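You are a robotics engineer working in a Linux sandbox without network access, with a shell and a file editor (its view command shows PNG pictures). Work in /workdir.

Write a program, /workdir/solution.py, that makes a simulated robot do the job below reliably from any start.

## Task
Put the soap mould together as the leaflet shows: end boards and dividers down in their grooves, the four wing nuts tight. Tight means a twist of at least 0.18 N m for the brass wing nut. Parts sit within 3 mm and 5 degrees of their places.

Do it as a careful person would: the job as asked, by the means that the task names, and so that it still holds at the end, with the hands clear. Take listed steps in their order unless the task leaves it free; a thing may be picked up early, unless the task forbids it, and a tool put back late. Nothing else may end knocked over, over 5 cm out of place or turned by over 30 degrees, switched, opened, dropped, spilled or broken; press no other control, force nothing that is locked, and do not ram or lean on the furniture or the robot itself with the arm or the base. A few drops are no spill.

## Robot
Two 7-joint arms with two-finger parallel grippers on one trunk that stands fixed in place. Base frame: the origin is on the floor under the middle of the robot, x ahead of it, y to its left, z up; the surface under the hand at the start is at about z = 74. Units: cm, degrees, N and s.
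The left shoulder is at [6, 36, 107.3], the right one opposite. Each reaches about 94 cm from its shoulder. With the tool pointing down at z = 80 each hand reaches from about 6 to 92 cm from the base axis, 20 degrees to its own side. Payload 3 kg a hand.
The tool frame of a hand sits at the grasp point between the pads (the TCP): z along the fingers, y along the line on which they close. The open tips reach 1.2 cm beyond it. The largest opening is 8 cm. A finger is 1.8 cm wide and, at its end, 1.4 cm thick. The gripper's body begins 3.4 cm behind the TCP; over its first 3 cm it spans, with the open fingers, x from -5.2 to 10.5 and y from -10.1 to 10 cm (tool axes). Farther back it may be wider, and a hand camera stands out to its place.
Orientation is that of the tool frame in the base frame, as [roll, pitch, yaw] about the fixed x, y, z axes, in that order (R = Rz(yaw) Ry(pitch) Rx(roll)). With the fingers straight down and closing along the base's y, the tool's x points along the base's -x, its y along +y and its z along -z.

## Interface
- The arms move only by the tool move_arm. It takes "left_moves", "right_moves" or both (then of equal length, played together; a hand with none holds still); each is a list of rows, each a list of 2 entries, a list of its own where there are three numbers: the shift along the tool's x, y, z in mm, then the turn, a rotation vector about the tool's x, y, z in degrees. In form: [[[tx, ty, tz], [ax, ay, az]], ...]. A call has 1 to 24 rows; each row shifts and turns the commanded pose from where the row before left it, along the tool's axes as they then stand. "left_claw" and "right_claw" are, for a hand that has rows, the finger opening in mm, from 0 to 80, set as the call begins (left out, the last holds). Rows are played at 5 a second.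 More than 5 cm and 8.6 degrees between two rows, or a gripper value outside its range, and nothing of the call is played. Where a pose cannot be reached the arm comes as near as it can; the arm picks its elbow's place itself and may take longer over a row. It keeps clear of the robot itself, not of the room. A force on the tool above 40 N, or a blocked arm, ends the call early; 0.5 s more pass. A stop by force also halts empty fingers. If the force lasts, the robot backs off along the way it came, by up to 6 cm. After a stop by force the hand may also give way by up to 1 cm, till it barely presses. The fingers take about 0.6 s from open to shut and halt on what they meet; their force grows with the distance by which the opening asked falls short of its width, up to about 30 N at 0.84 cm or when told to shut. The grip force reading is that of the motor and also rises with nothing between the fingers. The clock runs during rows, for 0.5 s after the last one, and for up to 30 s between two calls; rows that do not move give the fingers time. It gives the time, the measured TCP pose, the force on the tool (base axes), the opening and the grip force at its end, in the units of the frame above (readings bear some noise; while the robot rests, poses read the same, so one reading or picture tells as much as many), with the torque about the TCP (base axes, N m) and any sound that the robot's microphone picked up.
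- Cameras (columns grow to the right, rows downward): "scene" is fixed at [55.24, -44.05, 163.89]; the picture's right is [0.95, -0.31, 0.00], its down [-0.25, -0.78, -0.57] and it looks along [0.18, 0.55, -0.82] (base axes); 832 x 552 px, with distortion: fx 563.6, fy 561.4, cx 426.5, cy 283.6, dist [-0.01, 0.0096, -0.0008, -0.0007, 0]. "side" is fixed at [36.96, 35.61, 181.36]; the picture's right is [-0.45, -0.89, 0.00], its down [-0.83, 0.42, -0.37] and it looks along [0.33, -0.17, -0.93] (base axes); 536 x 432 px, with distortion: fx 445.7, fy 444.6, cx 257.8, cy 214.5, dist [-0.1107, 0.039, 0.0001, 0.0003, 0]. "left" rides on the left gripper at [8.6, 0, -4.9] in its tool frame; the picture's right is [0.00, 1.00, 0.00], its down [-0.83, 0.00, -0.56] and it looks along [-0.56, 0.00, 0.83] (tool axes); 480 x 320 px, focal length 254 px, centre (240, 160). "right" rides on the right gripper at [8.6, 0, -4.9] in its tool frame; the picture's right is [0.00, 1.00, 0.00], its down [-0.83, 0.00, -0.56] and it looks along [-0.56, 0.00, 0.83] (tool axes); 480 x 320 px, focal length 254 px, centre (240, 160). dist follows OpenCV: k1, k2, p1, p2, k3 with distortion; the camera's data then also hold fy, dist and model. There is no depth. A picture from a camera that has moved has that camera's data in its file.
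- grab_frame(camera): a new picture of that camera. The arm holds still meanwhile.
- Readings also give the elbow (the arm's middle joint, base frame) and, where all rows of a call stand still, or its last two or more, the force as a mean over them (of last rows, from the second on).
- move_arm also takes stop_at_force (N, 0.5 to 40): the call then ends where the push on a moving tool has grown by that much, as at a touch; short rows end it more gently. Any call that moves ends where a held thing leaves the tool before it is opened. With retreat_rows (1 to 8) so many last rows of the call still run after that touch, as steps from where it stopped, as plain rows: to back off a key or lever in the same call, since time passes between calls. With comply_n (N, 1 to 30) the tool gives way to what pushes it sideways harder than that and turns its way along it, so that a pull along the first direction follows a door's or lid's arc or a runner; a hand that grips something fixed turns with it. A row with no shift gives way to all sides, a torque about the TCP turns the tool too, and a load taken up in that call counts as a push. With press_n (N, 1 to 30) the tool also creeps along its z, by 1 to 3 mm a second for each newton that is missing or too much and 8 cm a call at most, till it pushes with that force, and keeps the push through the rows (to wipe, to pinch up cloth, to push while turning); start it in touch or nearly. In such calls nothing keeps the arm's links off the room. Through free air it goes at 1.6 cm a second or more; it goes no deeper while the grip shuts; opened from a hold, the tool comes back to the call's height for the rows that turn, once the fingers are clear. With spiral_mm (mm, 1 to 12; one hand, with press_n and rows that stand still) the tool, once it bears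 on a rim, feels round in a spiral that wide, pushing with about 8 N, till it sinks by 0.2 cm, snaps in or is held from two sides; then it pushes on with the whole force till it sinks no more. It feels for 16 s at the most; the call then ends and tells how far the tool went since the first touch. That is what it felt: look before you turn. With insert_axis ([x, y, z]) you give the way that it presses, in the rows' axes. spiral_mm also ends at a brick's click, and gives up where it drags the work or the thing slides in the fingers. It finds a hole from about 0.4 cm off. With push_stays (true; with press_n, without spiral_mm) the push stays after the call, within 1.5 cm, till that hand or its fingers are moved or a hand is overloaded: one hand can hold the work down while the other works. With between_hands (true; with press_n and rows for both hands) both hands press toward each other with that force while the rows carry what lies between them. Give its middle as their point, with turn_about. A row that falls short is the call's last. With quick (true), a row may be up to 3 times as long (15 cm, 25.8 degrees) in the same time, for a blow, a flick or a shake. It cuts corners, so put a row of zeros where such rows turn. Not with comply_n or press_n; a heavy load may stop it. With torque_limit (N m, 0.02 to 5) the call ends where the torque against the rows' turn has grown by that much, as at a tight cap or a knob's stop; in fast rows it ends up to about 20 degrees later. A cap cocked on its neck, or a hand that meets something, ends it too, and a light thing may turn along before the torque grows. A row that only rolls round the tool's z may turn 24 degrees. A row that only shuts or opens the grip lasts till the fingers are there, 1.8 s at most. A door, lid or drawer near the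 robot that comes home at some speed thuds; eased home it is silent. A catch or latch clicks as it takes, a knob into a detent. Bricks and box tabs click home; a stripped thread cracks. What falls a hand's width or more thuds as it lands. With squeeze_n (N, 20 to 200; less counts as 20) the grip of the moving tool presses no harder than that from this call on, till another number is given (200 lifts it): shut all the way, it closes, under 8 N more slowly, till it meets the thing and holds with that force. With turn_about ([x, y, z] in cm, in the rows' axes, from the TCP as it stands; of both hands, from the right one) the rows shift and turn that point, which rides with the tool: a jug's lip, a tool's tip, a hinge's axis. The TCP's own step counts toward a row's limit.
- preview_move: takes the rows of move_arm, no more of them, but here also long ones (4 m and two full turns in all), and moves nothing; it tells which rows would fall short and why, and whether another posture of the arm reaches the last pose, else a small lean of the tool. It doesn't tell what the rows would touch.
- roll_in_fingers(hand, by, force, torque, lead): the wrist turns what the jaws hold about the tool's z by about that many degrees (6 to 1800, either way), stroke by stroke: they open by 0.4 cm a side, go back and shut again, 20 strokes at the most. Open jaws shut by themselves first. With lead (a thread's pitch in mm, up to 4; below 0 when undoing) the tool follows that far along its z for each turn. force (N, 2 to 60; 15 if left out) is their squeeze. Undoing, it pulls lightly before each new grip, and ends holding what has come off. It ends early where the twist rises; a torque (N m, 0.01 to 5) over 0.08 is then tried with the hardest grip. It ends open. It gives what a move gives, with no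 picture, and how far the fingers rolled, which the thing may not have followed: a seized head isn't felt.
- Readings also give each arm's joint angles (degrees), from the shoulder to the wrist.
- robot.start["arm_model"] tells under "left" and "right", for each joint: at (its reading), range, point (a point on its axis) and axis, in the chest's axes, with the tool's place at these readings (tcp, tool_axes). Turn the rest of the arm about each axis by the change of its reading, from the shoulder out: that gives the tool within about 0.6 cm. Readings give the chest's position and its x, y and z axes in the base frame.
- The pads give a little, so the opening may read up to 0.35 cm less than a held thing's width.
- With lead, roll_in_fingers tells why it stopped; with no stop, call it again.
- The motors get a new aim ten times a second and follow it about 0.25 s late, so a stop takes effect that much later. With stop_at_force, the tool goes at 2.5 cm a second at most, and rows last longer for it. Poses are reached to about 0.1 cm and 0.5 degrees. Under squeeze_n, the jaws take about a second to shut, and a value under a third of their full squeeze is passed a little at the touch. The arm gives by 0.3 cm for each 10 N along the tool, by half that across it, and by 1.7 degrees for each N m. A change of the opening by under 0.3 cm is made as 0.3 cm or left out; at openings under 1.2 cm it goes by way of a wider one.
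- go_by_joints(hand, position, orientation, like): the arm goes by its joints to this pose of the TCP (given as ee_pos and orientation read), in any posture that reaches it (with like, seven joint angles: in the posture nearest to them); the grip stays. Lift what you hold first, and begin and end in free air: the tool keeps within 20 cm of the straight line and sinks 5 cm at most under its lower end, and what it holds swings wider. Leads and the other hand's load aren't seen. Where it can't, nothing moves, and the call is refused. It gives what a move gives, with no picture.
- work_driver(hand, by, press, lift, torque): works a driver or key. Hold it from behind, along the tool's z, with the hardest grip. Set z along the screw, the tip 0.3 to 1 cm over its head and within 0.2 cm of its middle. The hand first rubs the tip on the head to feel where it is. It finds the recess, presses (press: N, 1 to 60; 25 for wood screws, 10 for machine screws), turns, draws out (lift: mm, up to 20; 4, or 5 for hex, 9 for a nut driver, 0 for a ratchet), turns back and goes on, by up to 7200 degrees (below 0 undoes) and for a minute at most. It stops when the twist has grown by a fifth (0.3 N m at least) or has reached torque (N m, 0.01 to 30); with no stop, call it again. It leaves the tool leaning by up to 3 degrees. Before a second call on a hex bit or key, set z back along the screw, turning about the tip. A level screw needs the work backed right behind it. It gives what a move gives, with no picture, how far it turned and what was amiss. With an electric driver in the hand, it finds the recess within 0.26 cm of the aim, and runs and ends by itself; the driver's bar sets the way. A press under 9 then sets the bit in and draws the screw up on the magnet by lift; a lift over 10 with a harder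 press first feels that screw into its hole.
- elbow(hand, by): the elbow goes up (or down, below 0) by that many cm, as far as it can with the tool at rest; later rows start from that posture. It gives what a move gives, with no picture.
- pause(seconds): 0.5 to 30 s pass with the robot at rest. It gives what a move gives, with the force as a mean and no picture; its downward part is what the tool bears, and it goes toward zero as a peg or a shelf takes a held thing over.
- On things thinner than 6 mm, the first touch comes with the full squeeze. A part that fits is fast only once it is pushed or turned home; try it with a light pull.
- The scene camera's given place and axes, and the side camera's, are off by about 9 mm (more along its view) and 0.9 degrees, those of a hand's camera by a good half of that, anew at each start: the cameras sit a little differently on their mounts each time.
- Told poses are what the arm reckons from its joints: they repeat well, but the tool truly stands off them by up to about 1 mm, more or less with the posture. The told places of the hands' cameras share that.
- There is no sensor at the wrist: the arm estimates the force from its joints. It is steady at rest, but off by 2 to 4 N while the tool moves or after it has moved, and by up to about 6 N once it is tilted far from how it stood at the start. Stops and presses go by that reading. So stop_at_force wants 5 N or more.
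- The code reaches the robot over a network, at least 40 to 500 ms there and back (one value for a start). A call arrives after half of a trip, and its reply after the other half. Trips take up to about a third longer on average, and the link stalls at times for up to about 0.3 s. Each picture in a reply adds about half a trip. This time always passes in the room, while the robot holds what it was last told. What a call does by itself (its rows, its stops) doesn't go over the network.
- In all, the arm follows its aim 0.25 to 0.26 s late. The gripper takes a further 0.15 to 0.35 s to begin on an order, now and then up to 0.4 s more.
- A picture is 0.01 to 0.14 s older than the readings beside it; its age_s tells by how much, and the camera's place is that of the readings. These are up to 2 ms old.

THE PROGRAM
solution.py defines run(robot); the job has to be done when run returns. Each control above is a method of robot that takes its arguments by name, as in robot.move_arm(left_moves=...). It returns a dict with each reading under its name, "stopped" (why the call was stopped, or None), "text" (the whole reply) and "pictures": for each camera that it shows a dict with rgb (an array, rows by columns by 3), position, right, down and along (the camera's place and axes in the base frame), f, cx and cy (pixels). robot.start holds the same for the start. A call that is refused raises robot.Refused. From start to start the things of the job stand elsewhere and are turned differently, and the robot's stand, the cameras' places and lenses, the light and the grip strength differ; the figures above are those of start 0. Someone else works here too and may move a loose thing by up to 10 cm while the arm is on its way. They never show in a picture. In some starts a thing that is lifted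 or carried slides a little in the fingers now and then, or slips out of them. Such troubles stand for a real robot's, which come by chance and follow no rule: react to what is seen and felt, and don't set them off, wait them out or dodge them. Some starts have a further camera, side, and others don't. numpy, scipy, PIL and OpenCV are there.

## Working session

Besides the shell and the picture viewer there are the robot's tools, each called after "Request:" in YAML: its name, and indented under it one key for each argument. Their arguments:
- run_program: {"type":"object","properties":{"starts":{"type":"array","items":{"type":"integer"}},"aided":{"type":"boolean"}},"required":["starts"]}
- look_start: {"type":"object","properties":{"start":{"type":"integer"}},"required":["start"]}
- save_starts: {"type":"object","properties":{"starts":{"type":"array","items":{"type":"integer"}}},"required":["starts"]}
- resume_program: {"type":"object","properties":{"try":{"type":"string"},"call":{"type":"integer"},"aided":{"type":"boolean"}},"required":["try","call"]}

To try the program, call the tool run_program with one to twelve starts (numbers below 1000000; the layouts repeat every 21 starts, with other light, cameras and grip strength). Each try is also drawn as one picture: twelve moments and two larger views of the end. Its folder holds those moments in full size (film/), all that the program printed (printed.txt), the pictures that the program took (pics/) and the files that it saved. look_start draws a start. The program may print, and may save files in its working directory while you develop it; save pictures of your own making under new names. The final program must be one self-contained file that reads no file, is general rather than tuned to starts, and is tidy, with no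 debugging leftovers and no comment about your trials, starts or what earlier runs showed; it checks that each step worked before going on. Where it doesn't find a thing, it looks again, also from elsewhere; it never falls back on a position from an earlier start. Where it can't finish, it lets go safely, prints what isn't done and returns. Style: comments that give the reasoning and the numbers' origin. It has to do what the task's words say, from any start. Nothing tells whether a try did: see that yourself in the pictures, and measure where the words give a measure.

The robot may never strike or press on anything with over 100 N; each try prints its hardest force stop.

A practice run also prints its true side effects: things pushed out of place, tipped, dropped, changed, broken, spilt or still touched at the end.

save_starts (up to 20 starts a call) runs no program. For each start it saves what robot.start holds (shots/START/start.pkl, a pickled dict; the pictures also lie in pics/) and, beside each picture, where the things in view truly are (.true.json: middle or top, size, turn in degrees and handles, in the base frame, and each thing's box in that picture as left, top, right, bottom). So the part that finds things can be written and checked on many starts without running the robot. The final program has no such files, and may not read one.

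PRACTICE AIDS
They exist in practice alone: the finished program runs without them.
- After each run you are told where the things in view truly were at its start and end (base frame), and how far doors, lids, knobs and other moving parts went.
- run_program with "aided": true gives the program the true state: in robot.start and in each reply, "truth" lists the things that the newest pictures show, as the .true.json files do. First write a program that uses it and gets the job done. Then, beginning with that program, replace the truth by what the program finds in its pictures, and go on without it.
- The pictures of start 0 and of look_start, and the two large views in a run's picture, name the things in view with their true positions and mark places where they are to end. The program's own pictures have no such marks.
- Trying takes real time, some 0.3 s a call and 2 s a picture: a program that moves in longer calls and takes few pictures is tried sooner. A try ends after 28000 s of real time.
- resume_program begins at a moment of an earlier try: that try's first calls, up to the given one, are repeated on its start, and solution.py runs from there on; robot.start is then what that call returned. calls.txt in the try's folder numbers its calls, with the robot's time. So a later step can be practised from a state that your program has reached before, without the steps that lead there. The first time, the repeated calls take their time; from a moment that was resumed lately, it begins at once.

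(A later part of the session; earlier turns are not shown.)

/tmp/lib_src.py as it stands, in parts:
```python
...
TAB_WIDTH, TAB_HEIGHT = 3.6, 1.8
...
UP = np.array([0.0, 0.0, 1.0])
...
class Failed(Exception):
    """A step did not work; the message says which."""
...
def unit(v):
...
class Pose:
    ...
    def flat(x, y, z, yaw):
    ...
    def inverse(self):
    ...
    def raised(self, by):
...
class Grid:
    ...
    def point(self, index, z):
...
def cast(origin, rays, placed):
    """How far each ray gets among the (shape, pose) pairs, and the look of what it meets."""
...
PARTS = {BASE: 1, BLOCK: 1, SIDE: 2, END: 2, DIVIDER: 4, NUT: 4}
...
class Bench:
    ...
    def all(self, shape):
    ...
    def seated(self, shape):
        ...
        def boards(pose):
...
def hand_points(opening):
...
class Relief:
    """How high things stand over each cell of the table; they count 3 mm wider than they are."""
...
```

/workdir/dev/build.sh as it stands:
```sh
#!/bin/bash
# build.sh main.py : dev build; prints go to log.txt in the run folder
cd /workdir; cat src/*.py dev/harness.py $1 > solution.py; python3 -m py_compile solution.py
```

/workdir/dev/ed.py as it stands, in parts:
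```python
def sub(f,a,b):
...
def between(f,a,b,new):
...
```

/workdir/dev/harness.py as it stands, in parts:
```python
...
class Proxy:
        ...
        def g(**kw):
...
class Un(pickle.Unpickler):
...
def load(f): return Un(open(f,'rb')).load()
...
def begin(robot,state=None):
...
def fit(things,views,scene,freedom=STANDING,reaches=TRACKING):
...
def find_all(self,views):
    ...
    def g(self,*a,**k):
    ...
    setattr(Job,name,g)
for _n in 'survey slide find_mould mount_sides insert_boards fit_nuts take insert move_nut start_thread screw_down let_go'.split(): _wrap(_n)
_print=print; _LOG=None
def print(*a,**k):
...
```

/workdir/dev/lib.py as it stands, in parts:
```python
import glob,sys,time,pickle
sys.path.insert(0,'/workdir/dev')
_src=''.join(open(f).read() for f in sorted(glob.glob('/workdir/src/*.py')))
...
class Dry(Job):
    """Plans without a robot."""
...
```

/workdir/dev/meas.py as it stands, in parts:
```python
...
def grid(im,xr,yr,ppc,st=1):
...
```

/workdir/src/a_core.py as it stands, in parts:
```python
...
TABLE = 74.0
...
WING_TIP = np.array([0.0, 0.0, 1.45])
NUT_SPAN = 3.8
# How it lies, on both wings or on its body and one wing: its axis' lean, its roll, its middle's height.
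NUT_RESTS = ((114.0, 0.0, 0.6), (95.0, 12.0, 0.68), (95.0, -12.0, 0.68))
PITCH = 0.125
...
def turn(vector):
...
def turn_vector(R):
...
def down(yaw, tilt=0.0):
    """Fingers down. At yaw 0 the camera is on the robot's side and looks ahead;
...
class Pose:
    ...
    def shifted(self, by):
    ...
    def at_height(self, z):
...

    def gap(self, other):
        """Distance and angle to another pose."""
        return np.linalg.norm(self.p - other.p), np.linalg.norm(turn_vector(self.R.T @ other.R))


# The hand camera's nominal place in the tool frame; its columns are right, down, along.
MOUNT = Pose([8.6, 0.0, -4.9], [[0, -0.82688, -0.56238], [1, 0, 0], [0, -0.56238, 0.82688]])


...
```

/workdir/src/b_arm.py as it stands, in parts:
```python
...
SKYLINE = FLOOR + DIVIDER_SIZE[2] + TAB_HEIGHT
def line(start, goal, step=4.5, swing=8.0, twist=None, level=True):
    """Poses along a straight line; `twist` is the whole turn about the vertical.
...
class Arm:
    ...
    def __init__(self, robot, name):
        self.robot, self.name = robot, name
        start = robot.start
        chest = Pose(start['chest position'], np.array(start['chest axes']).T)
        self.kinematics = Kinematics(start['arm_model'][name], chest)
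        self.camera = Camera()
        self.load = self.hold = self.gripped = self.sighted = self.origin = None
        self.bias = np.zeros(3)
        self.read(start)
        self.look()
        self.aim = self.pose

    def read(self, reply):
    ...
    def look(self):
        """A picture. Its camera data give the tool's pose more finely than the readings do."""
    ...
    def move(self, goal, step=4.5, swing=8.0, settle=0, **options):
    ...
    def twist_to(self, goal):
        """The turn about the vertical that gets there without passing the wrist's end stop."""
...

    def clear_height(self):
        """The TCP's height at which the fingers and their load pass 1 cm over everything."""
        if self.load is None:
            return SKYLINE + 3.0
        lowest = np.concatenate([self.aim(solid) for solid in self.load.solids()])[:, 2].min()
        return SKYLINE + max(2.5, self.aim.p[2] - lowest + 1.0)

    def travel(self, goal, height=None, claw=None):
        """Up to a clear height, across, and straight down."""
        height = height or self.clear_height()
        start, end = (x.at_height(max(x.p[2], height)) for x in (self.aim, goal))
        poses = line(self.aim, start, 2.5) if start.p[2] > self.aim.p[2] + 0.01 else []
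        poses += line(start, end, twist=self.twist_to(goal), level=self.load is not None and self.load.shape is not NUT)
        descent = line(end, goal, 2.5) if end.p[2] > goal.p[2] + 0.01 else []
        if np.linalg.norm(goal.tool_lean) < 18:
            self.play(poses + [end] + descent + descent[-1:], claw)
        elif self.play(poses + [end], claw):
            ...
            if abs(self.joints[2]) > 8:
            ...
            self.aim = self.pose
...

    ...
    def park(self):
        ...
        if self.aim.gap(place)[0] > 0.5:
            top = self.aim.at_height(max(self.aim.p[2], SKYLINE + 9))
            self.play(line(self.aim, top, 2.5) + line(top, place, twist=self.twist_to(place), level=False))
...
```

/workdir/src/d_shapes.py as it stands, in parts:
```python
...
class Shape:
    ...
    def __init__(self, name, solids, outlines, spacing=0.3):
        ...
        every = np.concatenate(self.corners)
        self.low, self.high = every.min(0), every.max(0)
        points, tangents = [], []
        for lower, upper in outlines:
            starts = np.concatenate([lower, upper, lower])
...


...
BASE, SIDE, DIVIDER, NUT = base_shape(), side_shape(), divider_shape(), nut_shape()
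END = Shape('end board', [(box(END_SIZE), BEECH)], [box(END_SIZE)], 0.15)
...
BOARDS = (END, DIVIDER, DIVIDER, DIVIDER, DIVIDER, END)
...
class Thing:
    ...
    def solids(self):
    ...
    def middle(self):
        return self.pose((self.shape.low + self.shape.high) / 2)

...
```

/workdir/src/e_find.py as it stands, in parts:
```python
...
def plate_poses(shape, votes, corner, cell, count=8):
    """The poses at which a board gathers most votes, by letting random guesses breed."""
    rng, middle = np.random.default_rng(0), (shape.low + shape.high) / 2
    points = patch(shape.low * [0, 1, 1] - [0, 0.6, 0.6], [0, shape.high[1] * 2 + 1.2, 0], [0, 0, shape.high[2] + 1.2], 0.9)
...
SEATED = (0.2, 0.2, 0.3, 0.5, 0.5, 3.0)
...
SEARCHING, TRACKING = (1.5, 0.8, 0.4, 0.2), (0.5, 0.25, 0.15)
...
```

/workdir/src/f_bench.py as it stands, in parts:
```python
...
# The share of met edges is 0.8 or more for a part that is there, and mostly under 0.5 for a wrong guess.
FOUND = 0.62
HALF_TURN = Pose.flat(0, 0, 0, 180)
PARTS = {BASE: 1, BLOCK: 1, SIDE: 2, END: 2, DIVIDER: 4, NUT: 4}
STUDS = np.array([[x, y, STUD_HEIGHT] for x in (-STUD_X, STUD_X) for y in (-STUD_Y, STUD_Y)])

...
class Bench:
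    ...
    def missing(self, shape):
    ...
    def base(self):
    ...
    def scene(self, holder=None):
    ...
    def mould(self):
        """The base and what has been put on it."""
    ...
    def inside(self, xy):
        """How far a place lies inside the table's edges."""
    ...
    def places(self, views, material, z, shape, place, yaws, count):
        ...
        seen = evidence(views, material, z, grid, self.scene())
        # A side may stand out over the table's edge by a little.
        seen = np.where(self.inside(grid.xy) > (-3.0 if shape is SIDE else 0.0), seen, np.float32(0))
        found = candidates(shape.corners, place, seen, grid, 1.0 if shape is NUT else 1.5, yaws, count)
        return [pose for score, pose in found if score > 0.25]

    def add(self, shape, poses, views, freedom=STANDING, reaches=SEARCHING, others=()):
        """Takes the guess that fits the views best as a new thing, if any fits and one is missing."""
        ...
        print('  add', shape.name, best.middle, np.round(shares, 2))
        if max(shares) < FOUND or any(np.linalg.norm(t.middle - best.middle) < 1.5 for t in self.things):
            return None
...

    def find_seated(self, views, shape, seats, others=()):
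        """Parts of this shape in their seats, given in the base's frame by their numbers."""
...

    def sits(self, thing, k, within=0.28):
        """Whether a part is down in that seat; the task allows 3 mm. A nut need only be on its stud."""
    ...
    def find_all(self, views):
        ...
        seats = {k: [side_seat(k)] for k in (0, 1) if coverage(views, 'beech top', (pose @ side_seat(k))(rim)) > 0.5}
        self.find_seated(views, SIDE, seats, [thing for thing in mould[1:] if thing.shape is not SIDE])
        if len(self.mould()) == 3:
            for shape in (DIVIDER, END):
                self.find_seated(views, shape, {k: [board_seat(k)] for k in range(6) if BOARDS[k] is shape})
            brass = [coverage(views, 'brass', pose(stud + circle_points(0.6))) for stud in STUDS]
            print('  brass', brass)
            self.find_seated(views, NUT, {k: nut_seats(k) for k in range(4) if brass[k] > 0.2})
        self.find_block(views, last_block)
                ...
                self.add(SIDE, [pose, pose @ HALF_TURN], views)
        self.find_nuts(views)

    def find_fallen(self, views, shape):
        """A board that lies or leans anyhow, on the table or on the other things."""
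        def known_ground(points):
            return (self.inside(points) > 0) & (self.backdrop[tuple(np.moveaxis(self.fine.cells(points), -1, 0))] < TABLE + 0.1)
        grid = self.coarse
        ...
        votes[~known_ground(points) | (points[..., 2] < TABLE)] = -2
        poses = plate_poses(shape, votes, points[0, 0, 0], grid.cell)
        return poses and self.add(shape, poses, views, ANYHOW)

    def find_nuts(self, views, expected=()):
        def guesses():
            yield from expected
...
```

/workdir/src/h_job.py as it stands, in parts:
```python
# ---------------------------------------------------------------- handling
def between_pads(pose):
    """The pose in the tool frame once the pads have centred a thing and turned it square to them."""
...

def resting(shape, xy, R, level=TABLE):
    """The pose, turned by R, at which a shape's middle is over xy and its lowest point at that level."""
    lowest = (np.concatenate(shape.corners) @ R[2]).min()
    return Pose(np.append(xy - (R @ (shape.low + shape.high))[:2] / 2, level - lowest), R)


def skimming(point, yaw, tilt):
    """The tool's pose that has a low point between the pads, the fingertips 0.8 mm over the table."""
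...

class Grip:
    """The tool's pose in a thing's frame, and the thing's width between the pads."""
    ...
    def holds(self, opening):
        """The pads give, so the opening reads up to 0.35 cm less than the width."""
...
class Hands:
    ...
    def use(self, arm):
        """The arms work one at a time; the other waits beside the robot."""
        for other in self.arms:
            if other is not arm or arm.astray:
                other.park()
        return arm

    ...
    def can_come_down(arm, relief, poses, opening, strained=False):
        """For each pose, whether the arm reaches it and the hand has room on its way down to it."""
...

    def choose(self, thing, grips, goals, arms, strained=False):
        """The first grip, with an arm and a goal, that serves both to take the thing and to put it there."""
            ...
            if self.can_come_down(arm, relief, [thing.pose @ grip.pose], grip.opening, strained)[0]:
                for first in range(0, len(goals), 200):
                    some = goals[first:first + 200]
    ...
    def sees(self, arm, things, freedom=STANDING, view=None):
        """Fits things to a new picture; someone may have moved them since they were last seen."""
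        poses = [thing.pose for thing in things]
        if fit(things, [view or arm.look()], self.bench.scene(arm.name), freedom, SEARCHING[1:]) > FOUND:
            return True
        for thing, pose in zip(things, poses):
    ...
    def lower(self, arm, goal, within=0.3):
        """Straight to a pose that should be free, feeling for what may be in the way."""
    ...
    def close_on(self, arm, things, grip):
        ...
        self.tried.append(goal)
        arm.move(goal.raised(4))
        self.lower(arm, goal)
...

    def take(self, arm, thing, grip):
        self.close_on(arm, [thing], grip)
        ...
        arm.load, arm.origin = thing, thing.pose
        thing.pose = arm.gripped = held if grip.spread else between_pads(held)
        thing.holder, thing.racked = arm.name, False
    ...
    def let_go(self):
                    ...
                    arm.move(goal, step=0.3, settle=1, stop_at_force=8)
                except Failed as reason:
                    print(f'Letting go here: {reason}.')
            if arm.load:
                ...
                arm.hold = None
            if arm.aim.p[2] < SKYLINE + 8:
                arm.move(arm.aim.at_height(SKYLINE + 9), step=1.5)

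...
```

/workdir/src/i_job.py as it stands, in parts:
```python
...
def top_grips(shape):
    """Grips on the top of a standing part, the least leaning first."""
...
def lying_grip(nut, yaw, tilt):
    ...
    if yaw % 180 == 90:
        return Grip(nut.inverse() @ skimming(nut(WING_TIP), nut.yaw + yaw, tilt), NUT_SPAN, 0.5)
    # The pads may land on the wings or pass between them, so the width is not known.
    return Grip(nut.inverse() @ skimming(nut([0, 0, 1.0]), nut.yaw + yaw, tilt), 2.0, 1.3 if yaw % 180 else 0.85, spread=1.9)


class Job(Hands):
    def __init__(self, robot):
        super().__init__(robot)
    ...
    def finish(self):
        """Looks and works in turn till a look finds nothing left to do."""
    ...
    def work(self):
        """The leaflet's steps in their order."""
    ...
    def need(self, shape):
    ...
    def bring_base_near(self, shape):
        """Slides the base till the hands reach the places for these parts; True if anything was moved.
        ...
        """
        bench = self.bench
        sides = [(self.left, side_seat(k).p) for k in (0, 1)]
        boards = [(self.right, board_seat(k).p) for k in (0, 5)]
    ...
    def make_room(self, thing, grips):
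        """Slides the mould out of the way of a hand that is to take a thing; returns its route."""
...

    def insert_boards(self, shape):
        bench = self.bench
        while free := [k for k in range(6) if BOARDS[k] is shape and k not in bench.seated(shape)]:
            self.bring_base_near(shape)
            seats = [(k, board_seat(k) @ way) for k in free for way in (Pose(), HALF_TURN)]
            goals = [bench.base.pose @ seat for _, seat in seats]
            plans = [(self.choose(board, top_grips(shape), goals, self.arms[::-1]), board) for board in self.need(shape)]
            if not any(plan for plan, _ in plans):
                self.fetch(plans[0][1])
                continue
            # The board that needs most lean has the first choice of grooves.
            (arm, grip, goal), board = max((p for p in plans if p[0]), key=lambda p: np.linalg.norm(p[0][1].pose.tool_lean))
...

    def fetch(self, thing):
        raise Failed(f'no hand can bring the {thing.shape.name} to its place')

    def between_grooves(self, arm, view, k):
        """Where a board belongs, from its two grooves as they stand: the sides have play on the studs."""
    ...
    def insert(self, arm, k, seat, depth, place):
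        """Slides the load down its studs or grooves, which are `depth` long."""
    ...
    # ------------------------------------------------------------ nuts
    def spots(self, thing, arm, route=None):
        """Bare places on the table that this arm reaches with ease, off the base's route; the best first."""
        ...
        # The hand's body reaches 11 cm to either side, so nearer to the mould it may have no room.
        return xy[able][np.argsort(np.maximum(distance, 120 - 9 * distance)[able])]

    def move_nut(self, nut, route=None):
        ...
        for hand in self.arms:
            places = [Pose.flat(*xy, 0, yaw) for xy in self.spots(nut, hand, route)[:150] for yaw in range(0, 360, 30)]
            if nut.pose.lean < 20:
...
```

```bash
cd /workdir; cat dev/ed.py; python3 - <<'E'
import sys; sys.path.insert(0,'/workdir/dev'); from ed import *
sub('a_core.py','''# How it lies, on both wings or on its body and one wing: its axis' lean, its roll, its middle's height.
NUT_RESTS = ((114.0, 0.0, 0.6), (95.0, 12.0, 0.68), (95.0, -12.0, 0.68))''',
'''# How it lies, on both wings, on its body and one wing, or upside down: its axis' lean, its roll, its middle's height.
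NUT_RESTS = ((114.0, 0.0, 0.6), (95.0, 12.0, 0.68), (95.0, -12.0, 0.68), (180.0, 0.0, 1.0))''')

# ---- arm
sub('b_arm.py','''        self.bias = np.zeros(3)
''','''        self.bias, self.skyline = np.zeros(3), SKYLINE
''')
between('b_arm.py','    def clear_height(self):','        descent = line(end, goal','''    def clear_height(self, poses):
        """The TCP's height at which the hand and its load pass 1.3 cm over everything, turned as in these poses."""
        points = np.concatenate([hand_points(self.opening)] + (self.load.solids() if self.load else []))
        return self.skyline + 1.3 - min((points @ pose.R[2]).min() for pose in poses)

    def travel(self, goal, claw=None):
        """Up to a clear height, across, and straight down."""
        # A board or side stays as it hangs, unless it is to be tipped.
        level = self.load and self.load.shape is not NUT and abs(self.aim.R[2, 2] - goal.R[2, 2]) < 0.03
        way = dict(twist=self.twist_to(goal), level=level)
        height = self.clear_height([self.aim] + line(self.aim, goal, **way))
        start, end = (x.at_height(max(x.p[2], height)) for x in (self.aim, goal))
        poses = line(self.aim, start, 2.5) if start.p[2] > self.aim.p[2] + 0.01 else []
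        poses += line(start, end, **way)
''')
sub('b_arm.py','top = self.aim.at_height(max(self.aim.p[2], SKYLINE + 9))','top = self.aim.at_height(max(self.aim.p[2], self.skyline + 9))')

# ---- bench
sub('f_bench.py','''FOUND = 0.62
''','''FOUND = 0.62
# Less will do for a part that turns out to be just where it was; an empty place gives under 0.3.
STILL_THERE = 0.45
''')
sub('f_bench.py','''        # A side may stand out over the table's edge by a little.
        seen = np.where(self.inside(grid.xy) > (-3.0 if shape is SIDE else 0.0), seen, np.float32(0))
''','''        # A side may stand out over the table's edge; the yellow tape along that edge would pass for brass.
        seen = np.where(self.inside(grid.xy) > {SIDE: -3.0, NUT: 2.8}.get(shape, 0.0), seen, np.float32(0))
''')
sub('f_bench.py','reaches=SEARCHING, others=()):','reaches=SEARCHING, others=(), least=FOUND):')
sub('f_bench.py','if max(shares) < FOUND or any(','if max(shares) < least or any(')
between('f_bench.py','    def find_seated(','    def sits(','''    def find_seated(self, views, shape, seats, before):
        """Parts of this shape in their seats, which are given by their numbers in the base's frame.

        `before` is what was on the base when it was last seen.
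        """
        others = [thing for thing in before if shape is SIDE and thing.shape is not SIDE]
        for k, poses in seats.items():
            least = STILL_THERE if any(thing.shape is shape and thing.seat == k for thing in before) else FOUND
            thing = self.add(shape, [self.base.pose @ pose for pose in poses], views, SEATED, SEARCHING[2:], others, least)
            if thing and self.sits(thing, k):
                thing.seat = k

''')
sub('f_bench.py','self.find_seated(views, SIDE, seats, [thing for thing in mould[1:] if thing.shape is not SIDE])','self.find_seated(views, SIDE, seats, mould[1:])')
sub('f_bench.py','if BOARDS[k] is shape})','if BOARDS[k] is shape}, mould[1:])')
sub('f_bench.py','if brass[k] > 0.2})','if brass[k] > 0.2}, mould[1:])')
sub('f_bench.py',"            print('  brass', brass)\n",'')
sub('f_bench.py','''        self.find_nuts(views)

''','''        self.find_nuts(views)
        for shape in (DIVIDER, END):
            while self.missing(shape) and self.find_fallen(views, shape):
                pass

''')
sub('f_bench.py','''        poses = plate_poses(shape, votes, points[0, 0, 0], grid.cell)
''','''        poses = plate_poses(shape, votes, points[0, 0, 0], grid.cell)
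        # An end board is the same either way up.
        flip = Pose([0, 0, shape.high[2]], turn([180, 0, 0]))
        poses = [pose @ flip if shape is END and pose.lean > 90 else pose for pose in poses]
''')

# ---- handling
between('h_job.py','def between_pads(','def resting(','''def between_pads(shape, pose):
    """The pose in the tool frame once the pads have centred a thing and turned it square to them."""
    axis = pose.R[:, np.abs(pose.R[1]).argmax()]
    pose = Pose(R=turn(np.degrees(np.cross(axis * np.sign(axis[1]), [0, 1, 0])))) @ pose
    return pose.shifted([0, -pose(shape.middle)[1], 0])


''')
sub('h_job.py','between_pads(held)','between_pads(thing.shape, held)')
sub('h_job.py','(R @ (shape.low + shape.high))[:2] / 2','(R @ shape.middle)[:2]')
between('h_job.py','def skimming(','class Grip:','''def skimming(point, R, level=TABLE):
    """The tool's pose that has a low point between the pads, their lowest corner 0.8 mm over that level."""
    height = level + 0.08 - 1.25 * R[2, 2] + 0.9 * abs(R[2, 0])
    # The more the hand leans, the nearer the point has to be to that corner.
    x = -np.clip(1.2 * R[2, 0], -0.6, 0.6)
    return Pose(point - R @ [x, 0, (point[2] - height - x * R[2, 0]) / R[2, 2]], R)


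''')
sub('d_shapes.py','''        self.low, self.high = every.min(0), every.max(0)
''','''        self.low, self.high = every.min(0), every.max(0)
        self.middle = (self.low + self.high) / 2
''')
sub('d_shapes.py','self.pose((self.shape.low + self.shape.high) / 2)','self.pose(self.shape.middle)')
sub('e_find.py','rng, middle = np.random.default_rng(0), (shape.low + shape.high) / 2','rng, middle = np.random.default_rng(0), shape.middle')
sub('i_job.py','skimming(nut(WING_TIP), nut.yaw + yaw, tilt)','skimming(nut(WING_TIP), down(nut.yaw + yaw, tilt))')
sub('i_job.py','skimming(nut([0, 0, 1.0]), nut.yaw + yaw, tilt)','skimming(nut([0, 0, 1.0]), down(nut.yaw + yaw, tilt))')
sub('h_job.py','''        for other in self.arms:
            if other is not arm or arm.astray:
''','''        for other in self.arms:
            other.skyline = max([SKYLINE] + [solid[:, 2].max() for thing in self.bench.scene() for solid in thing.solids()])
            if other is not arm or arm.astray:
''')
between('h_job.py','    def choose(self','                for first in range(0, len(goals)','''    def untried_first(self, thing, grips):
        """If a thing still lies where it was gripped before, that grip did not work."""
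        return sorted(grips, key=lambda grip: sum((thing.pose @ grip.pose).near(pose, 1.0, 12.0) for pose in self.tried))

    def choose(self, thing, grips, goals, arms, strained=False):
        """The first grip, with an arm and a goal, that serves both to take the thing and to put it there."""
        relief = Relief(self.bench, [thing])
        for grip, arm in itertools.product(self.untried_first(thing, grips), arms):
            if self.can_come_down(arm, relief, [thing.pose @ grip.pose], grip.opening, strained)[0]:
''')
sub('a_core.py','''        return np.linalg.norm(self.p - other.p), np.linalg.norm(turn_vector(self.R.T @ other.R))
''','''        return np.linalg.norm(self.p - other.p), np.linalg.norm(turn_vector(self.R.T @ other.R))
''')
between('a_core.py','    def gap(self','\n\n# The hand camera','''    def distance(self, other):
        return np.linalg.norm(self.p - other.p)

    def near(self, other, distance, angle):
        return self.distance(other) < distance and np.linalg.norm(turn_vector(self.R.T @ other.R)) < angle
''')
E
grep -n "gap(" src/*.py dev/harness.py
```

```text
def sub(f,a,b):
    f='/workdir/src/'+f; s=open(f).read(); assert s.count(a)==1,(f,a,s.count(a)); open(f,'w').write(s.replace(a,b))
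def between(f,a,b,new):
    f='/workdir/src/'+f; s=open(f).read(); assert s.count(a)==1,(f,a,s.count(a)); i=s.index(a); j=s.index(b,i+1) if b else len(s); open(f,'w').write(s[:i]+new+s[j:])
src/b_arm.py:128:        if (np.array(self.pose.gap(goal)) > [1.5, 3.0]).any():
src/b_arm.py:149:        if self.aim.gap(place)[0] > 0.5:
src/b_arm.py:152:        if self.astray or self.pose.gap(place)[0] > 1.0:
src/h_job.py:96:        if arm.pose.gap(goal)[0] > within:
src/h_job.py:177:        if (np.array(things[0].pose.gap(poses[0])) < [1.0, 4.0]).all():
src/h_job.py:182:                if not (arrived and self.sees(arm, things)) or (np.array(things[0].pose.gap(led)) > [1.5, 6.0]).any():
src/i_job.py:262:                if arm.pose.gap(bottom)[0] < 0.8:
dev/harness.py:46:    if ok and self.pose.gap(poses[-1])[0]>0.7: print('SHORT',self.joints,PROXY.lastmove['text'][:700])
```

```bash
cd /workdir; python3 - <<'E'
import sys,re; sys.path.insert(0,'/workdir/dev'); from ed import *
sub('b_arm.py','if (np.array(self.pose.gap(goal)) > [1.5, 3.0]).any():','if not self.pose.near(goal, 1.5, 3.0):')
sub('h_job.py','if (np.array(things[0].pose.gap(poses[0])) < [1.0, 4.0]).all():','if things[0].pose.near(poses[0], 1.0, 4.0):')
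sub('h_job.py','if not (arrived and self.sees(arm, things)) or (np.array(things[0].pose.gap(led)) > [1.5, 6.0]).any():','if not (arrived and self.sees(arm, things) and things[0].pose.near(led, 1.5, 6.0)):')
for f in ['src/b_arm.py','src/h_job.py','src/i_job.py','dev/harness.py']:
    s=open(f).read(); s=re.sub(r'\.gap\(([a-z\[\]\-1]+)\)\[0\]',r'.distance(\1)',s); open(f,'w').write(s)
sub('h_job.py','''        if fit(things, [view or arm.look()], self.bench.scene(arm.name), freedom, SEARCHING[1:]) > FOUND:
''','''        share = fit(things, [view or arm.look()], self.bench.scene(arm.name), freedom, SEARCHING[1:])
        if share > (STILL_THERE if things[0].pose.near(poses[0], 0.4, 3.0) else FOUND):
''')
between('h_job.py','        arm.move(goal.raised(4))','    def take(','''        # The last stretch runs along the pads, for a board that leans.
        closing = goal.R[:, 1]
        arm.move(goal.shifted(4 * unit(UP - closing[2] * closing)))
        self.lower(arm, goal)
        arm.hold = grip
        # A finger that passes between a nut's wings is pushed up; in small steps the arm has time to give.
        for opening in (2.2, 1.8, 1.4) if grip.spread else ():
            arm.grip(opening, rows=2)
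        if not grip.holds(arm.grip(0, rows=6)) or arm.stopped:
            raise Failed(f'the fingers missed the {thing.shape.name}')

''')
sub('h_job.py','''            if arm.aim.p[2] < SKYLINE + 8:
                arm.move(arm.aim.at_height(SKYLINE + 9), step=1.5)''','''            if arm.aim.p[2] < arm.skyline + 8:
                arm.move(arm.aim.at_height(arm.skyline + 9), step=1.5)''')

sub('i_job.py','''class Job(Hands):
''','''def fallen_grips(board):
    """Grips on a board that lies or leans anyhow: on its faces, or on two of its edges."""
    shape, pose = board.shape, board.pose
    thickness, _, height = shape.high - shape.low
    # Its whole width would leave the fingers no play, so across it only a divider's tab is held.
    spans = [(0, thickness), (1, TAB_WIDTH), (2, height)] if shape is DIVIDER else [(0, thickness), (2, height)]
    grips = []
    for tilt, (axis, width), side in itertools.product((0, -20, 20, -30, 30, 40, 50), spans, (1, -1)):
        closing = side * pose.R[:, axis]
        if abs(closing[2]) > 0.7:
            continue
        ahead = unit(closing[2] * closing - UP)
        R = np.c_[np.cross(closing, ahead), closing, ahead] @ turn([0, tilt, 0])
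        if axis == 0:
            depth = cast(board.middle - 9 * R[:, 2], R.T[2:], [(shape, pose)])[0][0]
            tools = [Pose(board.middle + (depth - 9 + 0.6) * R[:, 2], R)]
        elif axis == 2 or R[:, 2] @ pose.R[:, 2] < 0.1:
            point = board.middle if axis == 2 else pose([0, 0, height - TAB_HEIGHT / 2])
            # The fingers go down past it if there is room, else to just over what it lies on.
            tools = [skimming(point, R, point[2] - thickness / 2 - below) for below in (0.7, 0.0)]
        else:
            tools = []
        grips += [Grip(pose.inverse() @ tool, width) for tool in tools]
    return grips


class Job(Hands):
''')
between('i_job.py','    def insert_boards(','            seats = [(k, board_seat','''    def insert_boards(self, shape):
        bench = self.bench
        for _ in range(16):
            free = [k for k in range(6) if BOARDS[k] is shape and k not in bench.seated(shape)]
            if not free:
                return
            # One that has fallen may lie in the way of the others.
            if any(self.move_board(board) for board in self.need(shape) if board.pose.lean > 6):
                continue
            self.bring_base_near(shape)
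''')
between('i_job.py','            plans = [(self.choose(board','            # The board that needs','''            boards = sorted(self.need(shape), key=lambda board: board.pose.lean)
            plans = [(self.choose(board, top_grips(shape), goals, self.arms[::-1]), board)
                     for board in boards if board.pose.lean <= 6]
            if not any(plan for plan, _ in plans):
                if not self.move_board(boards[0]):
                    self.make_room(boards[0], fallen_grips(boards[0]))
                continue
''')
between('i_job.py','''
    def fetch(self, thing):''','    def between_grooves','''        raise Failed(f'the {shape.name}s are not all in')

    def move_board(self, board):
        """Takes a board one step nearer to standing upright on the bare table; False if no hand can."""
        grips = self.untried_first(board, fallen_grips(board))
        places = [place for hand in self.arms[::-1] for place in self.spots(board, hand, 30)]
        # Failing that it goes on its short edge, or is let go of as it lies, from as low as the hand can go.
        attitudes = [np.eye(3)] + [turn([angle, 0, 0]) for angle in (90, -90) if abs(board.pose.R[2, 1]) < 0.95]
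        for R, drop in [(R, 0.0) for R in attitudes] + [(board.pose.R, 1.0), (board.pose.R, 5.0)]:
            rest = resting(board.shape, np.zeros(2), R)
            for grip in grips:
                short = max(0.0, TABLE + 0.03 - (rest @ grip.pose)(hand_points(grip.opening))[:, 2].min())
                if short <= drop and self.carry(board, [grip], [place @ rest.raised(short) for place in places]):
                    return True
        return False

''')
between('i_job.py','    def spots(self',"        bench = self.bench\n        xy",'''    def spots(self, thing, arm, count, route=None):
        """Poses at so many bare places that this arm reaches with ease, off the base's route; the best first."""
''')
sub('i_job.py','''        return xy[able][np.argsort(np.maximum(distance, 120 - 9 * distance)[able])]
''','''        best = xy[able][np.argsort(np.maximum(distance, 120 - 9 * distance)[able])]
        return [Pose.flat(x, y, 0, yaw) for x, y in best[:count] for yaw in range(0, 360, 30)]
''')
sub('i_job.py','places = [Pose.flat(*xy, 0, yaw) for xy in self.spots(nut, hand, route)[:150] for yaw in range(0, 360, 30)]','places = self.spots(nut, hand, 150, route)')
sub('i_job.py','''            except Failed as reason:
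                print(f'Looking again''','''            except (Failed, self.left.robot.Refused) as reason:
                print(f'Looking again''')
E
grep -n "gap(\|clear_height\|travel(" src/*.py | cut -c1-150; cd dev; cat > t_fall.py <<'E'
from lib import *
import builtins
_p=builtins.print
for f in sys.argv[1:]:
    views,b=load(f'/workdir/runs/{f}.pkl'); t0=time.time()
    builtins.print=lambda *a,**k:None
    b.find_all(views); builtins.print=_p
    print(f,round(time.time()-t0,1),[(t.shape.name[0],t.seat,round(t.pose.lean)) for t in b.things if t.shape in(END,DIVIDER,NUT)])
    for t in b.things:
        if t.shape in(END,DIVIDER) and t.seat is None and not t.racked:
            j=Dry(b); t0=time.time()
            def carry(thing,grips,goals,strained=False):
                plan=j.choose(thing,grips,goals,j.arms)
                if plan: a,g,goal=plan; print('   plan',a.name,'w',g.width,'pick',(thing.pose@g.pose).p,(thing.pose@g.pose).tool_lean,'goal up',goal.R[2],(goal@g.pose).p,(goal@g.pose).tool_lean)
                return plan
            j.carry=carry
            print('  ',t.shape.name,t.middle,t.pose.R[2],len(fallen_grips(t)),j.move_board(t),round(time.time()-t0,1))
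E
python3 t_fall.py 037_start1/survey_170 037_start14/survey_203 038_start43/survey_809
```

```text
src/b_arm.py:106:    def clear_height(self, poses):
src/b_arm.py:111:    def travel(self, goal, claw=None):
src/b_arm.py:116:        height = self.clear_height([self.aim] + line(self.aim, goal, **way))
src/h_job.py:104:        self.use(arm).travel((thing.pose @ grip.pose).raised(6), claw=grip.opening)
src/h_job.py:165:        arm.travel(tool.raised(2))
src/h_job.py:202:                    arm.travel(goal.raised(2.5))
src/i_job.py:75:                arm.travel(Pose([x, y, z], down(yaw, tilt)), claw=8.0)
src/i_job.py:191:            arm.travel(Pose(place + 97 * UP, turn([0, 0, bearing + swing - arm.aim.tool_yaw]) @ arm.aim.R))
src/i_job.py:201:            arm.travel(goal)
src/i_job.py:468:        self.use(arm).travel(grip().raised(6), claw=NUT_SPAN + 1.2)
src/i_job.py:471:        arm.travel(grip().raised(3))
037_start1/survey_170 15.8 [('d', 2, 0), ('e', None, 0), ('d', None, 0), ('e', None, 0), ('w', None, 114), ('w', None, 114), ('w', None, 114), ('w', None, 114), ('d', None, 90), ('d', None, 58)]
   plan right w 3.6 pick [ 60.515 -25.151  75.296] [ 0.128 -0.028  0.   ] goal up [0. 0. 1.] [ 68.    -25.13   80.098] [90.088 -0.     0.   ]
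   divider [ 57.977 -24.586  74.17 ] [ 1.    -0.002 -0.002] 44 True 0.1
   plan left w 0.4 pick [60.066 -2.361 82.631] [ 16.219 -49.283   0.   ] goal up [0. 0. 1.] [64.    29.642 80.405] [ 7.022 -0.     0.   ]
   divider [62.253 -1.641 80.824] [-0.279 -0.806  0.523] 42 True 0.3
037_start14/survey_203 15.1 [('d', 2, 0), ('d', None, 0), ('d', None, 0), ('d', None, 0), ('w', None, 114), ('w', None, 114), ('w', None, 114), ('w', None, 114), ('e', None, 0), ('e', None, 51)]
   plan left w 1.0 pick [67.745  4.399 85.589] [-0.134 -0.007  0.   ] goal up [0. 0. 1.] [72.    29.998 78.6  ] [ 0.057 -0.     0.   ]
   end board [67.745  4.394 83.589] [ 0.002 -0.001  1.   ] 14 True 0.1
   plan left w 1.0 pick [61.585 -7.632 85.013] [ 0.577 -0.154  0.   ] goal up [0. 0. 1.] [ 65.254 -24.     78.823] [ -0.    -51.013   0.   ]
   end board [61.595 -7.597 81.481] [-0.01   0.777  0.629] 42 True 0.1
038_start43/survey_809 8.2 [('d', 1, 0), ('d', 2, 0), ('d', 3, 0), ('d', 4, 0), ('e', 0, 0), ('e', 5, 0), ('w', 0, 1), ('w', 2, 0), ('w', 3, 0), ('w', None, 180)]
```

```bash
cd /workdir; python3 - <<'E'
import sys,re; sys.path.insert(0,'/workdir/dev'); from ed import *
between('i_job.py','                short = max(0.0, TABLE + 0.03','        return False\n\n    def between_grooves','''                tool = rest @ grip.pose
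                short = max(0.0, TABLE + 0.03 - tool(hand_points(grip.opening))[:, 2].min())
                if short <= drop and np.linalg.norm(tool.tool_lean) < 72:
                    if self.carry(board, [grip], [place @ rest.raised(short) for place in places]):
                        return True
''')
E
sed -i "s/for _n in 'survey slide/for _n in 'move_board make_room survey slide/" dev/harness.py
cat > dev/x8.py <<'E'
def boards_only(job):
    job.fit_nuts=lambda:None
    def left(): return [f'{s.name}' for s in(SIDE,END,DIVIDER) if len(job.bench.seated(s))<PARTS[s]]
    job.left_to_do=left
def run(robot):
    job=begin(robot,'/workdir/runs/037_start1/state_170.pkl')
    for a in job.arms: a.skyline=SKYLINE
    Job.fit_nuts=lambda s:None
    Job.left_to_do=lambda job:[f'{s.name}' for s in(SIDE,END,DIVIDER) if len(job.bench.seated(s))<PARTS[s]]
    try: job.finish()
    except Exception: print(traceback.format_exc()[-700:])
E
dev/build.sh dev/x8.py
```

```text
(no output)
```

Request:
resume_program:
  try: "037_start1"
  call: 170

```text
start 1: the program ran to its end; ended at 1148 s after 398 calls; force stops 0; side effects: none; picture: runs/039_start1/film.png
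truly, at the start (base frame, cm): mould base middle [62.2, 2.6, 77.8], turned 96.0 degrees; mould side middle [73.0, 27.6, 76.6], turned -4.0 degrees; mould side middle [80.7, 41.4, 76.6], turned -3.0 degrees; end board middle [85.0, -20.3, 77.4], turned -105.0 degrees; mould divider middle [84.0, -24.2, 78.3], turned -105.0 degrees; mould divider middle [83.0, -28.1, 78.3], turned -105.0 degrees; mould divider middle [81.9, -31.9, 78.3], turned -105.0 degrees; mould divider middle [80.9, -35.8, 78.3], turned -105.0 degrees; end board middle [79.9, -39.7, 77.4], turned -105.0 degrees; brass wing nut middle [77.1, 5.7, 74.6], turned -179.0 degrees; brass wing nut middle [71.7, 48.2, 74.6], turned -135.0 degrees; brass wing nut middle [76.8, 33.9, 74.6], turned 170.0 degrees; brass wing nut middle [78.8, -4.2, 74.6], turned -51.0 degrees; slotted block middle [82.4, -30.0, 75.2], turned -105.0 degrees
truly, at the end (base frame, cm): mould base middle [62.2, 2.6, 77.8], turned 96.0 degrees; mould side middle [57.4, 2.2, 78.4], turned -84.0 degrees; mould side middle [66.9, 3.1, 78.4], turned 96.0 degrees; end board middle [61.1, 12.8, 78.4], turned -84.0 degrees; mould divider middle [62.0, -1.5, 80.8], turned -61.0 degrees; mould divider middle [83.0, -28.1, 78.3], turned -105.0 degrees; mould divider middle [62.4, 0.7, 79.3], turned -84.0 degrees; mould divider middle [57.9, -24.6, 74.2], turned -13.0 degrees; end board middle [63.2, -7.6, 78.4], turned -84.0 degrees; brass wing nut middle [77.1, 5.7, 74.6], turned -179.0 degrees; brass wing nut middle [71.7, 48.2, 74.6], turned -135.0 degrees; brass wing nut middle [76.8, 33.9, 74.6], turned 170.0 degrees; brass wing nut middle [78.8, -4.2, 74.6], turned -51.0 degrees; slotted block middle [82.4, -30.0, 75.2], turned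 -105.0 degrees
Looking again: the right arm did not get to [ 68.  -24.   80.6]: stopped in row 20 (right hand): the held thing left the tool; the commanded pose is now the measured one. (237)
Looking again: the fingers missed the divider. (317)
Looking again: the fingers missed the divider. (368)
Looking again: the fingers missed the divider. (416)
Looking again: the divider is not where it was. (463)
Looking again: the fingers missed the divider. (513)
Looking again: the fingers missed the divider. (563)
Not done: divider. (568)
```

```bash
cd /workdir; dev/lg 039_start1 213 237 190; echo ...; dev/lg 039_start1 279 370 190 | grep -v "^ fit\|== survey\|^survey" | cut -c1-170 | grep -v "^ base\|^ slid\|^ line_up\|^ sunk" | awk '/== move_board/{f=1} /== insert /{f=0} f'
```

```text
213 t389.3 r m<close_on n1 p[85. -20.27 83.8] e[-0.03 0. 0.01] F[-1.5 0.9 1.] Tz-0.02 o1.72
214 t392.1 r m<lower n10 p[85.05 -20.28 79.79] e[0.02 -0.01 -0.] F[-1.1 0.5 2.2] Tz0.09 o1.72
215 t394.3 r grip<close_on n6 p[85.05 -20.28 79.8] e[0.01 -0.01 0.01] F[-1.3 0.3 2.3] Tz0.08 o0.94
 fit end board held share 1.00 [-0.53 -0.02 4.96] r[-4.58 -4.77 89.83] d[-0.05 -0.02 -0.02] [0.12 -0.72 -0.08]
== insert 216 t=394.3 ['right', 5]
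217 t399.4 r t<over_mould n19 p[61.09 12.89 88.33] e[-0.01 0.02 0.02] F[0.7 0.8 0.8] Tz0.02 o0.94
 fit base+2 share 0.91 [62.08 2.68 74.1] r[0. 0. 95.56] d[-0.02 0.06 -0.01] [0. 0. -0.09]
 fit end board held share 1.00 [-0.5 -0.03 4.9] r[-4.6 -4.86 89.81] d[0.03 -0. -0.06] [0.05 -0.07 -0.01]
 slid end board 1.0 [0.03 0.01 0.07] [0.03 -0. -0.06] [0.05 -0.07 -0.01]
 fit end board held share 1.00 [-0.48 -0.02 4.98] r[-4.01 -4.23 89.85] d[0. -0.02 0.] [0.14 -0.01 -0.08]
 fit base+2 share 0.92 [62.07 2.68 74.1] r[0. 0. 95.55] d[-0.01 -0. -0.] [0. 0. -0.01]
 fit side share 0.97 [66.77 3.18 75.8] r[-0.04 -0.14 95.44] d[0.01 0. 0.] [-0. -0. 0.01]
 fit side share 0.82 [57.42 2.28 75.82] r[-0.09 0.08 -84.65] d[-0. 0.01 0.] [0. -0. 0.08]
 line_up [0.05 0.07 2.06]
220 t401.7 r m<line_up n2 p[61.07 12.96 86.28] e[-0.08 0.02 0.02] F[-0.6 1. 0.7] Tz0.01 o0.94
 fit end board held share 1.00 [-0.27 -0.03 5.22] r[-1.86 -2.29 89.88] d[0.26 -0.01 0.25] [0.16 3.31 -0.01]
 slid end board 1.0 [0.27 0.01 0.48] [-0.03 0. 0.23] [0.16 3.31 -0.01]
 fit end board held share 1.00 [-0.48 -0.02 4.98] r[-4.03 -4.21 89.84] d[0. -0.02 0.] [0.12 -0.01 -0.09]
 fit base+2 share 0.95 [62.07 2.64 74.07] r[0. 0. 95.52] d[0. -0.04 -0.03] [0. 0. -0.03]
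 fit side share 0.94 [66.77 3.15 75.77] r[-0.04 -0.14 95.38] d[0.01 0.01 0.] [-0. 0. -0.02]
 fit side share 0.89 [57.41 2.23 75.79] r[-0.09 0.08 -84.62] d[-0. -0.01 0.] [0. 0. 0.07]
 line_up [0.06 0.04 0.04]
222 t404.6 r enter<insert n8 p[61.14 12.91 85.34] e[-0.01 -0.03 -0.02] F[-0.4 0.8 1.1] Tz-0.06 o0.94
 fit end board held share 1.00 [-0.49 -0.03 4.96] r[-4.23 -4.53 89.82] d[0.04 -0.01 -0.] [0.07 0.37 -0.01]
 slid end board 1.0 [0.04 0.01 0.03] [0.01 0. -0.] [0.07 0.37 -0.01]
 fit end board held share 1.00 [-0.47 -0.02 4.98] r[-4.01 -4.22 89.84] d[0. -0.02 0.] [0.14 -0.01 -0.08]
 sunk [0.93 0.93]
224 t408.5 r m<insert n13 p[61.16 12.91 80.8] e[0.01 -0.02 0.19] F[-3.2 -0.3 4.1] Tz-0.13 o0.94
226 t411.1 r grip<release n4 p[61.15 12.9 80.79] e[-0. -0.03 0.19] F[-2. 0.4 0.8] Tz-0.11 o1.74
227 t412.7 r m<release n4 p[61.18 12.91 87.65] e[0.03 -0.02 0.05] F[-0.7 1.8 1.6] Tz-0.07 o1.74
 fit side share 0.97 [66.78 3.12 75.77] r[-0.04 -0.14 95.36] d[0.01 -0.03 0.] [0. 0. -0.02]
 fit side share 0.88 [57.41 2.21 75.79] r[-0.09 0.08 -84.61] d[0. -0.02 0.] [-0. -0. 0.01]
 fit end board share 1.00 [61.08 12.89 75.72] r[-0.03 -0.04 95.55] d[-0.06 -0.03 -0.06] [0.01 -0.04 0.02]
== move_board 229 t=412.7 ['end board']
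== take 229 t=412.7 ['right', 'end board']
231 t422.1 r t<close_on n30 p[80.1 -39.73 85.35] e[-0.01 -0.06 -0.04] F[-0.5 1.2 1.] Tz-0.1 o2.25
 fit slotted block+2 share 0.99 [82.46 -29.94 74.02] r[0. 0. 75.19] d[-0.07 0.02 -0.01] [0. 0. 0.18]
 fit end board share 1.00 [80.07 -39.68 74.8] r[-0.11 0.03 75.28] d[0. -0.01 0.02] [-0. -0. -0.11]
233 t423.6 r m<close_on n1 p[80.09 -39.67 83.43] e[0.01 -0.01 0.03] F[-1. 1. 1.] Tz-0.09 o2.25
234 t426.4 r m<lower n10 p[80.06 -39.7 79.37] e[-0.01 -0.03 -0.03] F[-0.4 1.8 1.1] Tz0.0 o2.25
235 t428.7 r grip<close_on n6 p[80.06 -39.69 79.37] e[-0.02 -0.02 -0.03] F[-0.3 1.9 1.1] Tz-0.01 o1.01
 fit end board held share 1.00 [-0.12 -0. 4.61] r[0.6 -0.71 -90.06] d[-0.12 -0. 0.02] [-0.07 -0.78 -0.06]
237 t433.8 r t<put_down n22 p[67.96 -24.07 84.52] e[-0.04 -0.07 3.92] F[0.4 0.5 1.3] Tz-0.04 o0.0 STOP row 20 (right hand): the held thing left the tool; the comm SOUND heard: thud
Looking again: the right arm did not get to [68. -24. 80.6]: row 20 (right hand): the held thing left the tool; the commanded pose is now the measured one.
== let_go 237 t=433.8 []
...
== move_board 310 t=579.2 ['divider']
== take 310 t=579.2 ['right', 'divider']
311 t582.5 r t<close_on n6 p[60.54 -25.16 85.66] e[-0.03 0.01 0.06] F[-0.3 2.1 1.] Tz-0.06 o4.85
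313 t585.2 r t<close_on n3 p[60.6 -25.14 81.63] e[0.03 0.03 0.08] F[-0.3 2.1 -0.3] Tz-0.07 o4.85
315 t586.7 r m<close_on n1 p[60.47 -25.18 79.67] e[-0.03 -0.02 0.15] F[-0.3 1.3 1.1] Tz-0.02 o4.85
316 t589.3 r m<lower n9 p[60.53 -25.16 75.57] e[0.02 -0.01 0.05] F[0. 1. 1.] Tz-0.1 o4.85
317 t591.6 r grip<close_on n6 p[60.52 -25.17 75.57] e[0.02 -0.02 0.05] F[0.1 0.9 1.1] Tz-0.11 o3.09
Looking again: the fingers missed the divider.
== let_go 317 t=591.6 []
320 t594.5 r grip<let_go n4 p[60.52 -25.17 75.58] e[-0. 0.01 -0.01] F[-0.1 1.1 1.] Tz-0.1 o4.79
321 t597.4 r m<let_go n11 p[60.46 -25.16 91.9] e[-0.06 0.02 0.1] F[0.3 1.3 1.] Tz-0.09 o4.79
340 t631.6 r park<use n11 p[61.83 -56. 99.91] e[-0.17 -0. -0.09] F[-0.4 2.3 0.5] Tz0.01 o7.98
== mount_sides 360 t=663.4 []
== insert_boards 360 t=663.4 ['end board']
== insert_boards 360 t=663.4 ['divider']
== move_board 360 t=663.4 ['divider']
== take 360 t=663.4 ['right', 'divider']
361 t692.9 l park<use n11 p[62.05 55.93 100.03] e[0.05 -0.07 0.03] F[-1.1 -0.4 -3.3] Tz0.02 o7.96
362 t695.6 r t<close_on n9 p[60.85 -25.27 87.85] e[-0.06 -0.03 -0.03] F[1.6 1.3 1.] Tz-0.11 o4.79
364 t698.2 r t<close_on n4 p[60.85 -25.26 81.59] e[-0.06 -0.02 -0.04] F[1.9 2.4 0.6] Tz0.05 o4.79
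366 t699.7 r m<close_on n1 p[60.89 -25.24 79.61] e[0.05 0.04 0.] F[2.3 1.7 1.4] Tz-0.07 o4.79
367 t702.5 r m<lower n10 p[60.84 -25.25 75.59] e[-0.01 0.01 -0.02] F[2.2 1.4 0.6] Tz-0.14 o4.79
368 t704.9 r grip<close_on n6 p[60.84 -25.25 75.6] e[-0.01 0. -0.] F[2.3 1.5 0.6] Tz-0.13 o3.09
Looking again: the fingers missed the divider.
== let_go 368 t=704.9 []
```

```bash
cd /workdir; dev/lg 039_start1 238 310 150 | grep -v "^ fit\|^ base\|^ slid\|^ line_up\|^ sunk" | cut -c1-400 | grep "^==\|^survey\|grip<"; grep "^survey" runs/039_start1/log.txt | sed "s/('wing nut[^)]*)[, ]*//g" | cut -c1-600 | sed -n 2p; ls runs/039_start1/pics | sed -n 1,400p | grep -E "^(31[4-9]|14[4-9])"; ls runs/039_start1/pics | head -3
```

```text
240 t436.6 r grip<let_go n4 p[67.96 -24.07 84.53] e[-0.01 -0. 0.] F[0.5 0.3 1.1] Tz-0.05 o2.21
== survey 241 t=438.8 []
survey 282 took 23.5 [('base', None, [62.1, 2.6, 78.0]), ('side', 0, [66.8, 3.1, 78.4]), ('side', 1, [57.5, 2.2, 78.4]), ('end board', 5, [61.1, 12.8,
== mount_sides 282 t=506.0 []
== insert_boards 282 t=506.0 ['end board']
== take 282 t=506.0 ['right', 'end board']
288 t543.4 r grip<close_on n6 p[66.03 -18.73 79.] e[0.08 -0. 0.06] F[-0.2 0.6 2.5] Tz0.02 o0.94
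== insert 289 t=543.4 ['right', 0]
307 t577.7 r grip<release n4 p[63.23 -7.53 81.41] e[0. -0. -0.01] F[-1.3 1.3 0.4] Tz-0.04 o1.66
== insert_boards 310 t=579.2 ['divider']
== move_board 310 t=579.2 ['divider']
== take 310 t=579.2 ['right', 'divider']
survey 282 took 23.5 [('base', None, [62.1, 2.6, 78.0]), ('side', 0, [66.8, 3.1, 78.4]), ('side', 1, [57.5, 2.2, 78.4]), ('end board', 5, [61.1, 12.8, 78.4]), ('slotted block', None, [82.5, -30.0, 75.2]), ('divider', None, [82.9, -28.0, 78.3]), ('divider', None, [58.0, -24.6, 74.2]), ('end board', None, [65.9, -18.8, 76.5])]
316_left.json
316_left.png
319_left.json
319_left.png
203_left.json
203_left.png
207_right.json
```

```bash
cd /workdir/runs/039_start1; ls pics | grep png | awk -F_ '{print $1}' | sort -n | tr '\n' ' ' | cut -c1-900; ls v_*.png | tr '\n' ' '; grep -n "" calls.txt | sed -n 140,152p | cut -c1-110
```

```text
203 207 209 211 214 217 219 221 223 227 229 231 233 236 238 241 243 245 250 254 257 258 260 262 264 267 268 272 276 278 279 286 288 290 294 296 298 301 303 306 308 310 312 316 319 321 323 325 329 333 335 336 338 340 344 346 349 351 354 355 359 364 365 369 371 373 377 379 381 384 386 389 391 393 395 399 401 403 406 408 414 418 419 423 425 427 430 432 434 437 439 442 444 446 448 451 453 455 457 459 464 468 469 473 475 477 480 482 485 487 489 493 495 497 499 503 505 507 509 511 516 517 519 522 524 526 530 532 534 536 538 541 544 546 548 552 554 556 558 560 565 569 570 574 576 578 582 584 586 588 590 593 595 598 600 604 606 608 610 612 617 621 622 
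v_0212.png v_0216.png v_0218.png v_0219.png v_0221.png v_0223.png v_0228.png v_0229.png v_0232.png v_0236.png v_0285.png v_0289.png v_0291.png v_0292.png v_0294.png v_0296.png v_0299.png v_0301.png v_0304.png v_0309.png v_0310.png v_0314.png v_0365.png v_0413.png v_0463.png v_0510.png v_0560.png 140:140 240.2 s elbow
141:141 241.2 s move_arm
142:142 241.4 s grab_frame
143:143 243.2 s move_arm
144:144 243.5 s grab_frame
145:145 247.6 s move_arm
146:146 247.9 s grab_frame
147:147 252.0 s move_arm
148:148 252.3 s grab_frame
149:149 253.9 s move_arm
150:150 254.3 s grab_frame
151:151 257.4 s move_arm
152:152 260.5 s move_arm
```

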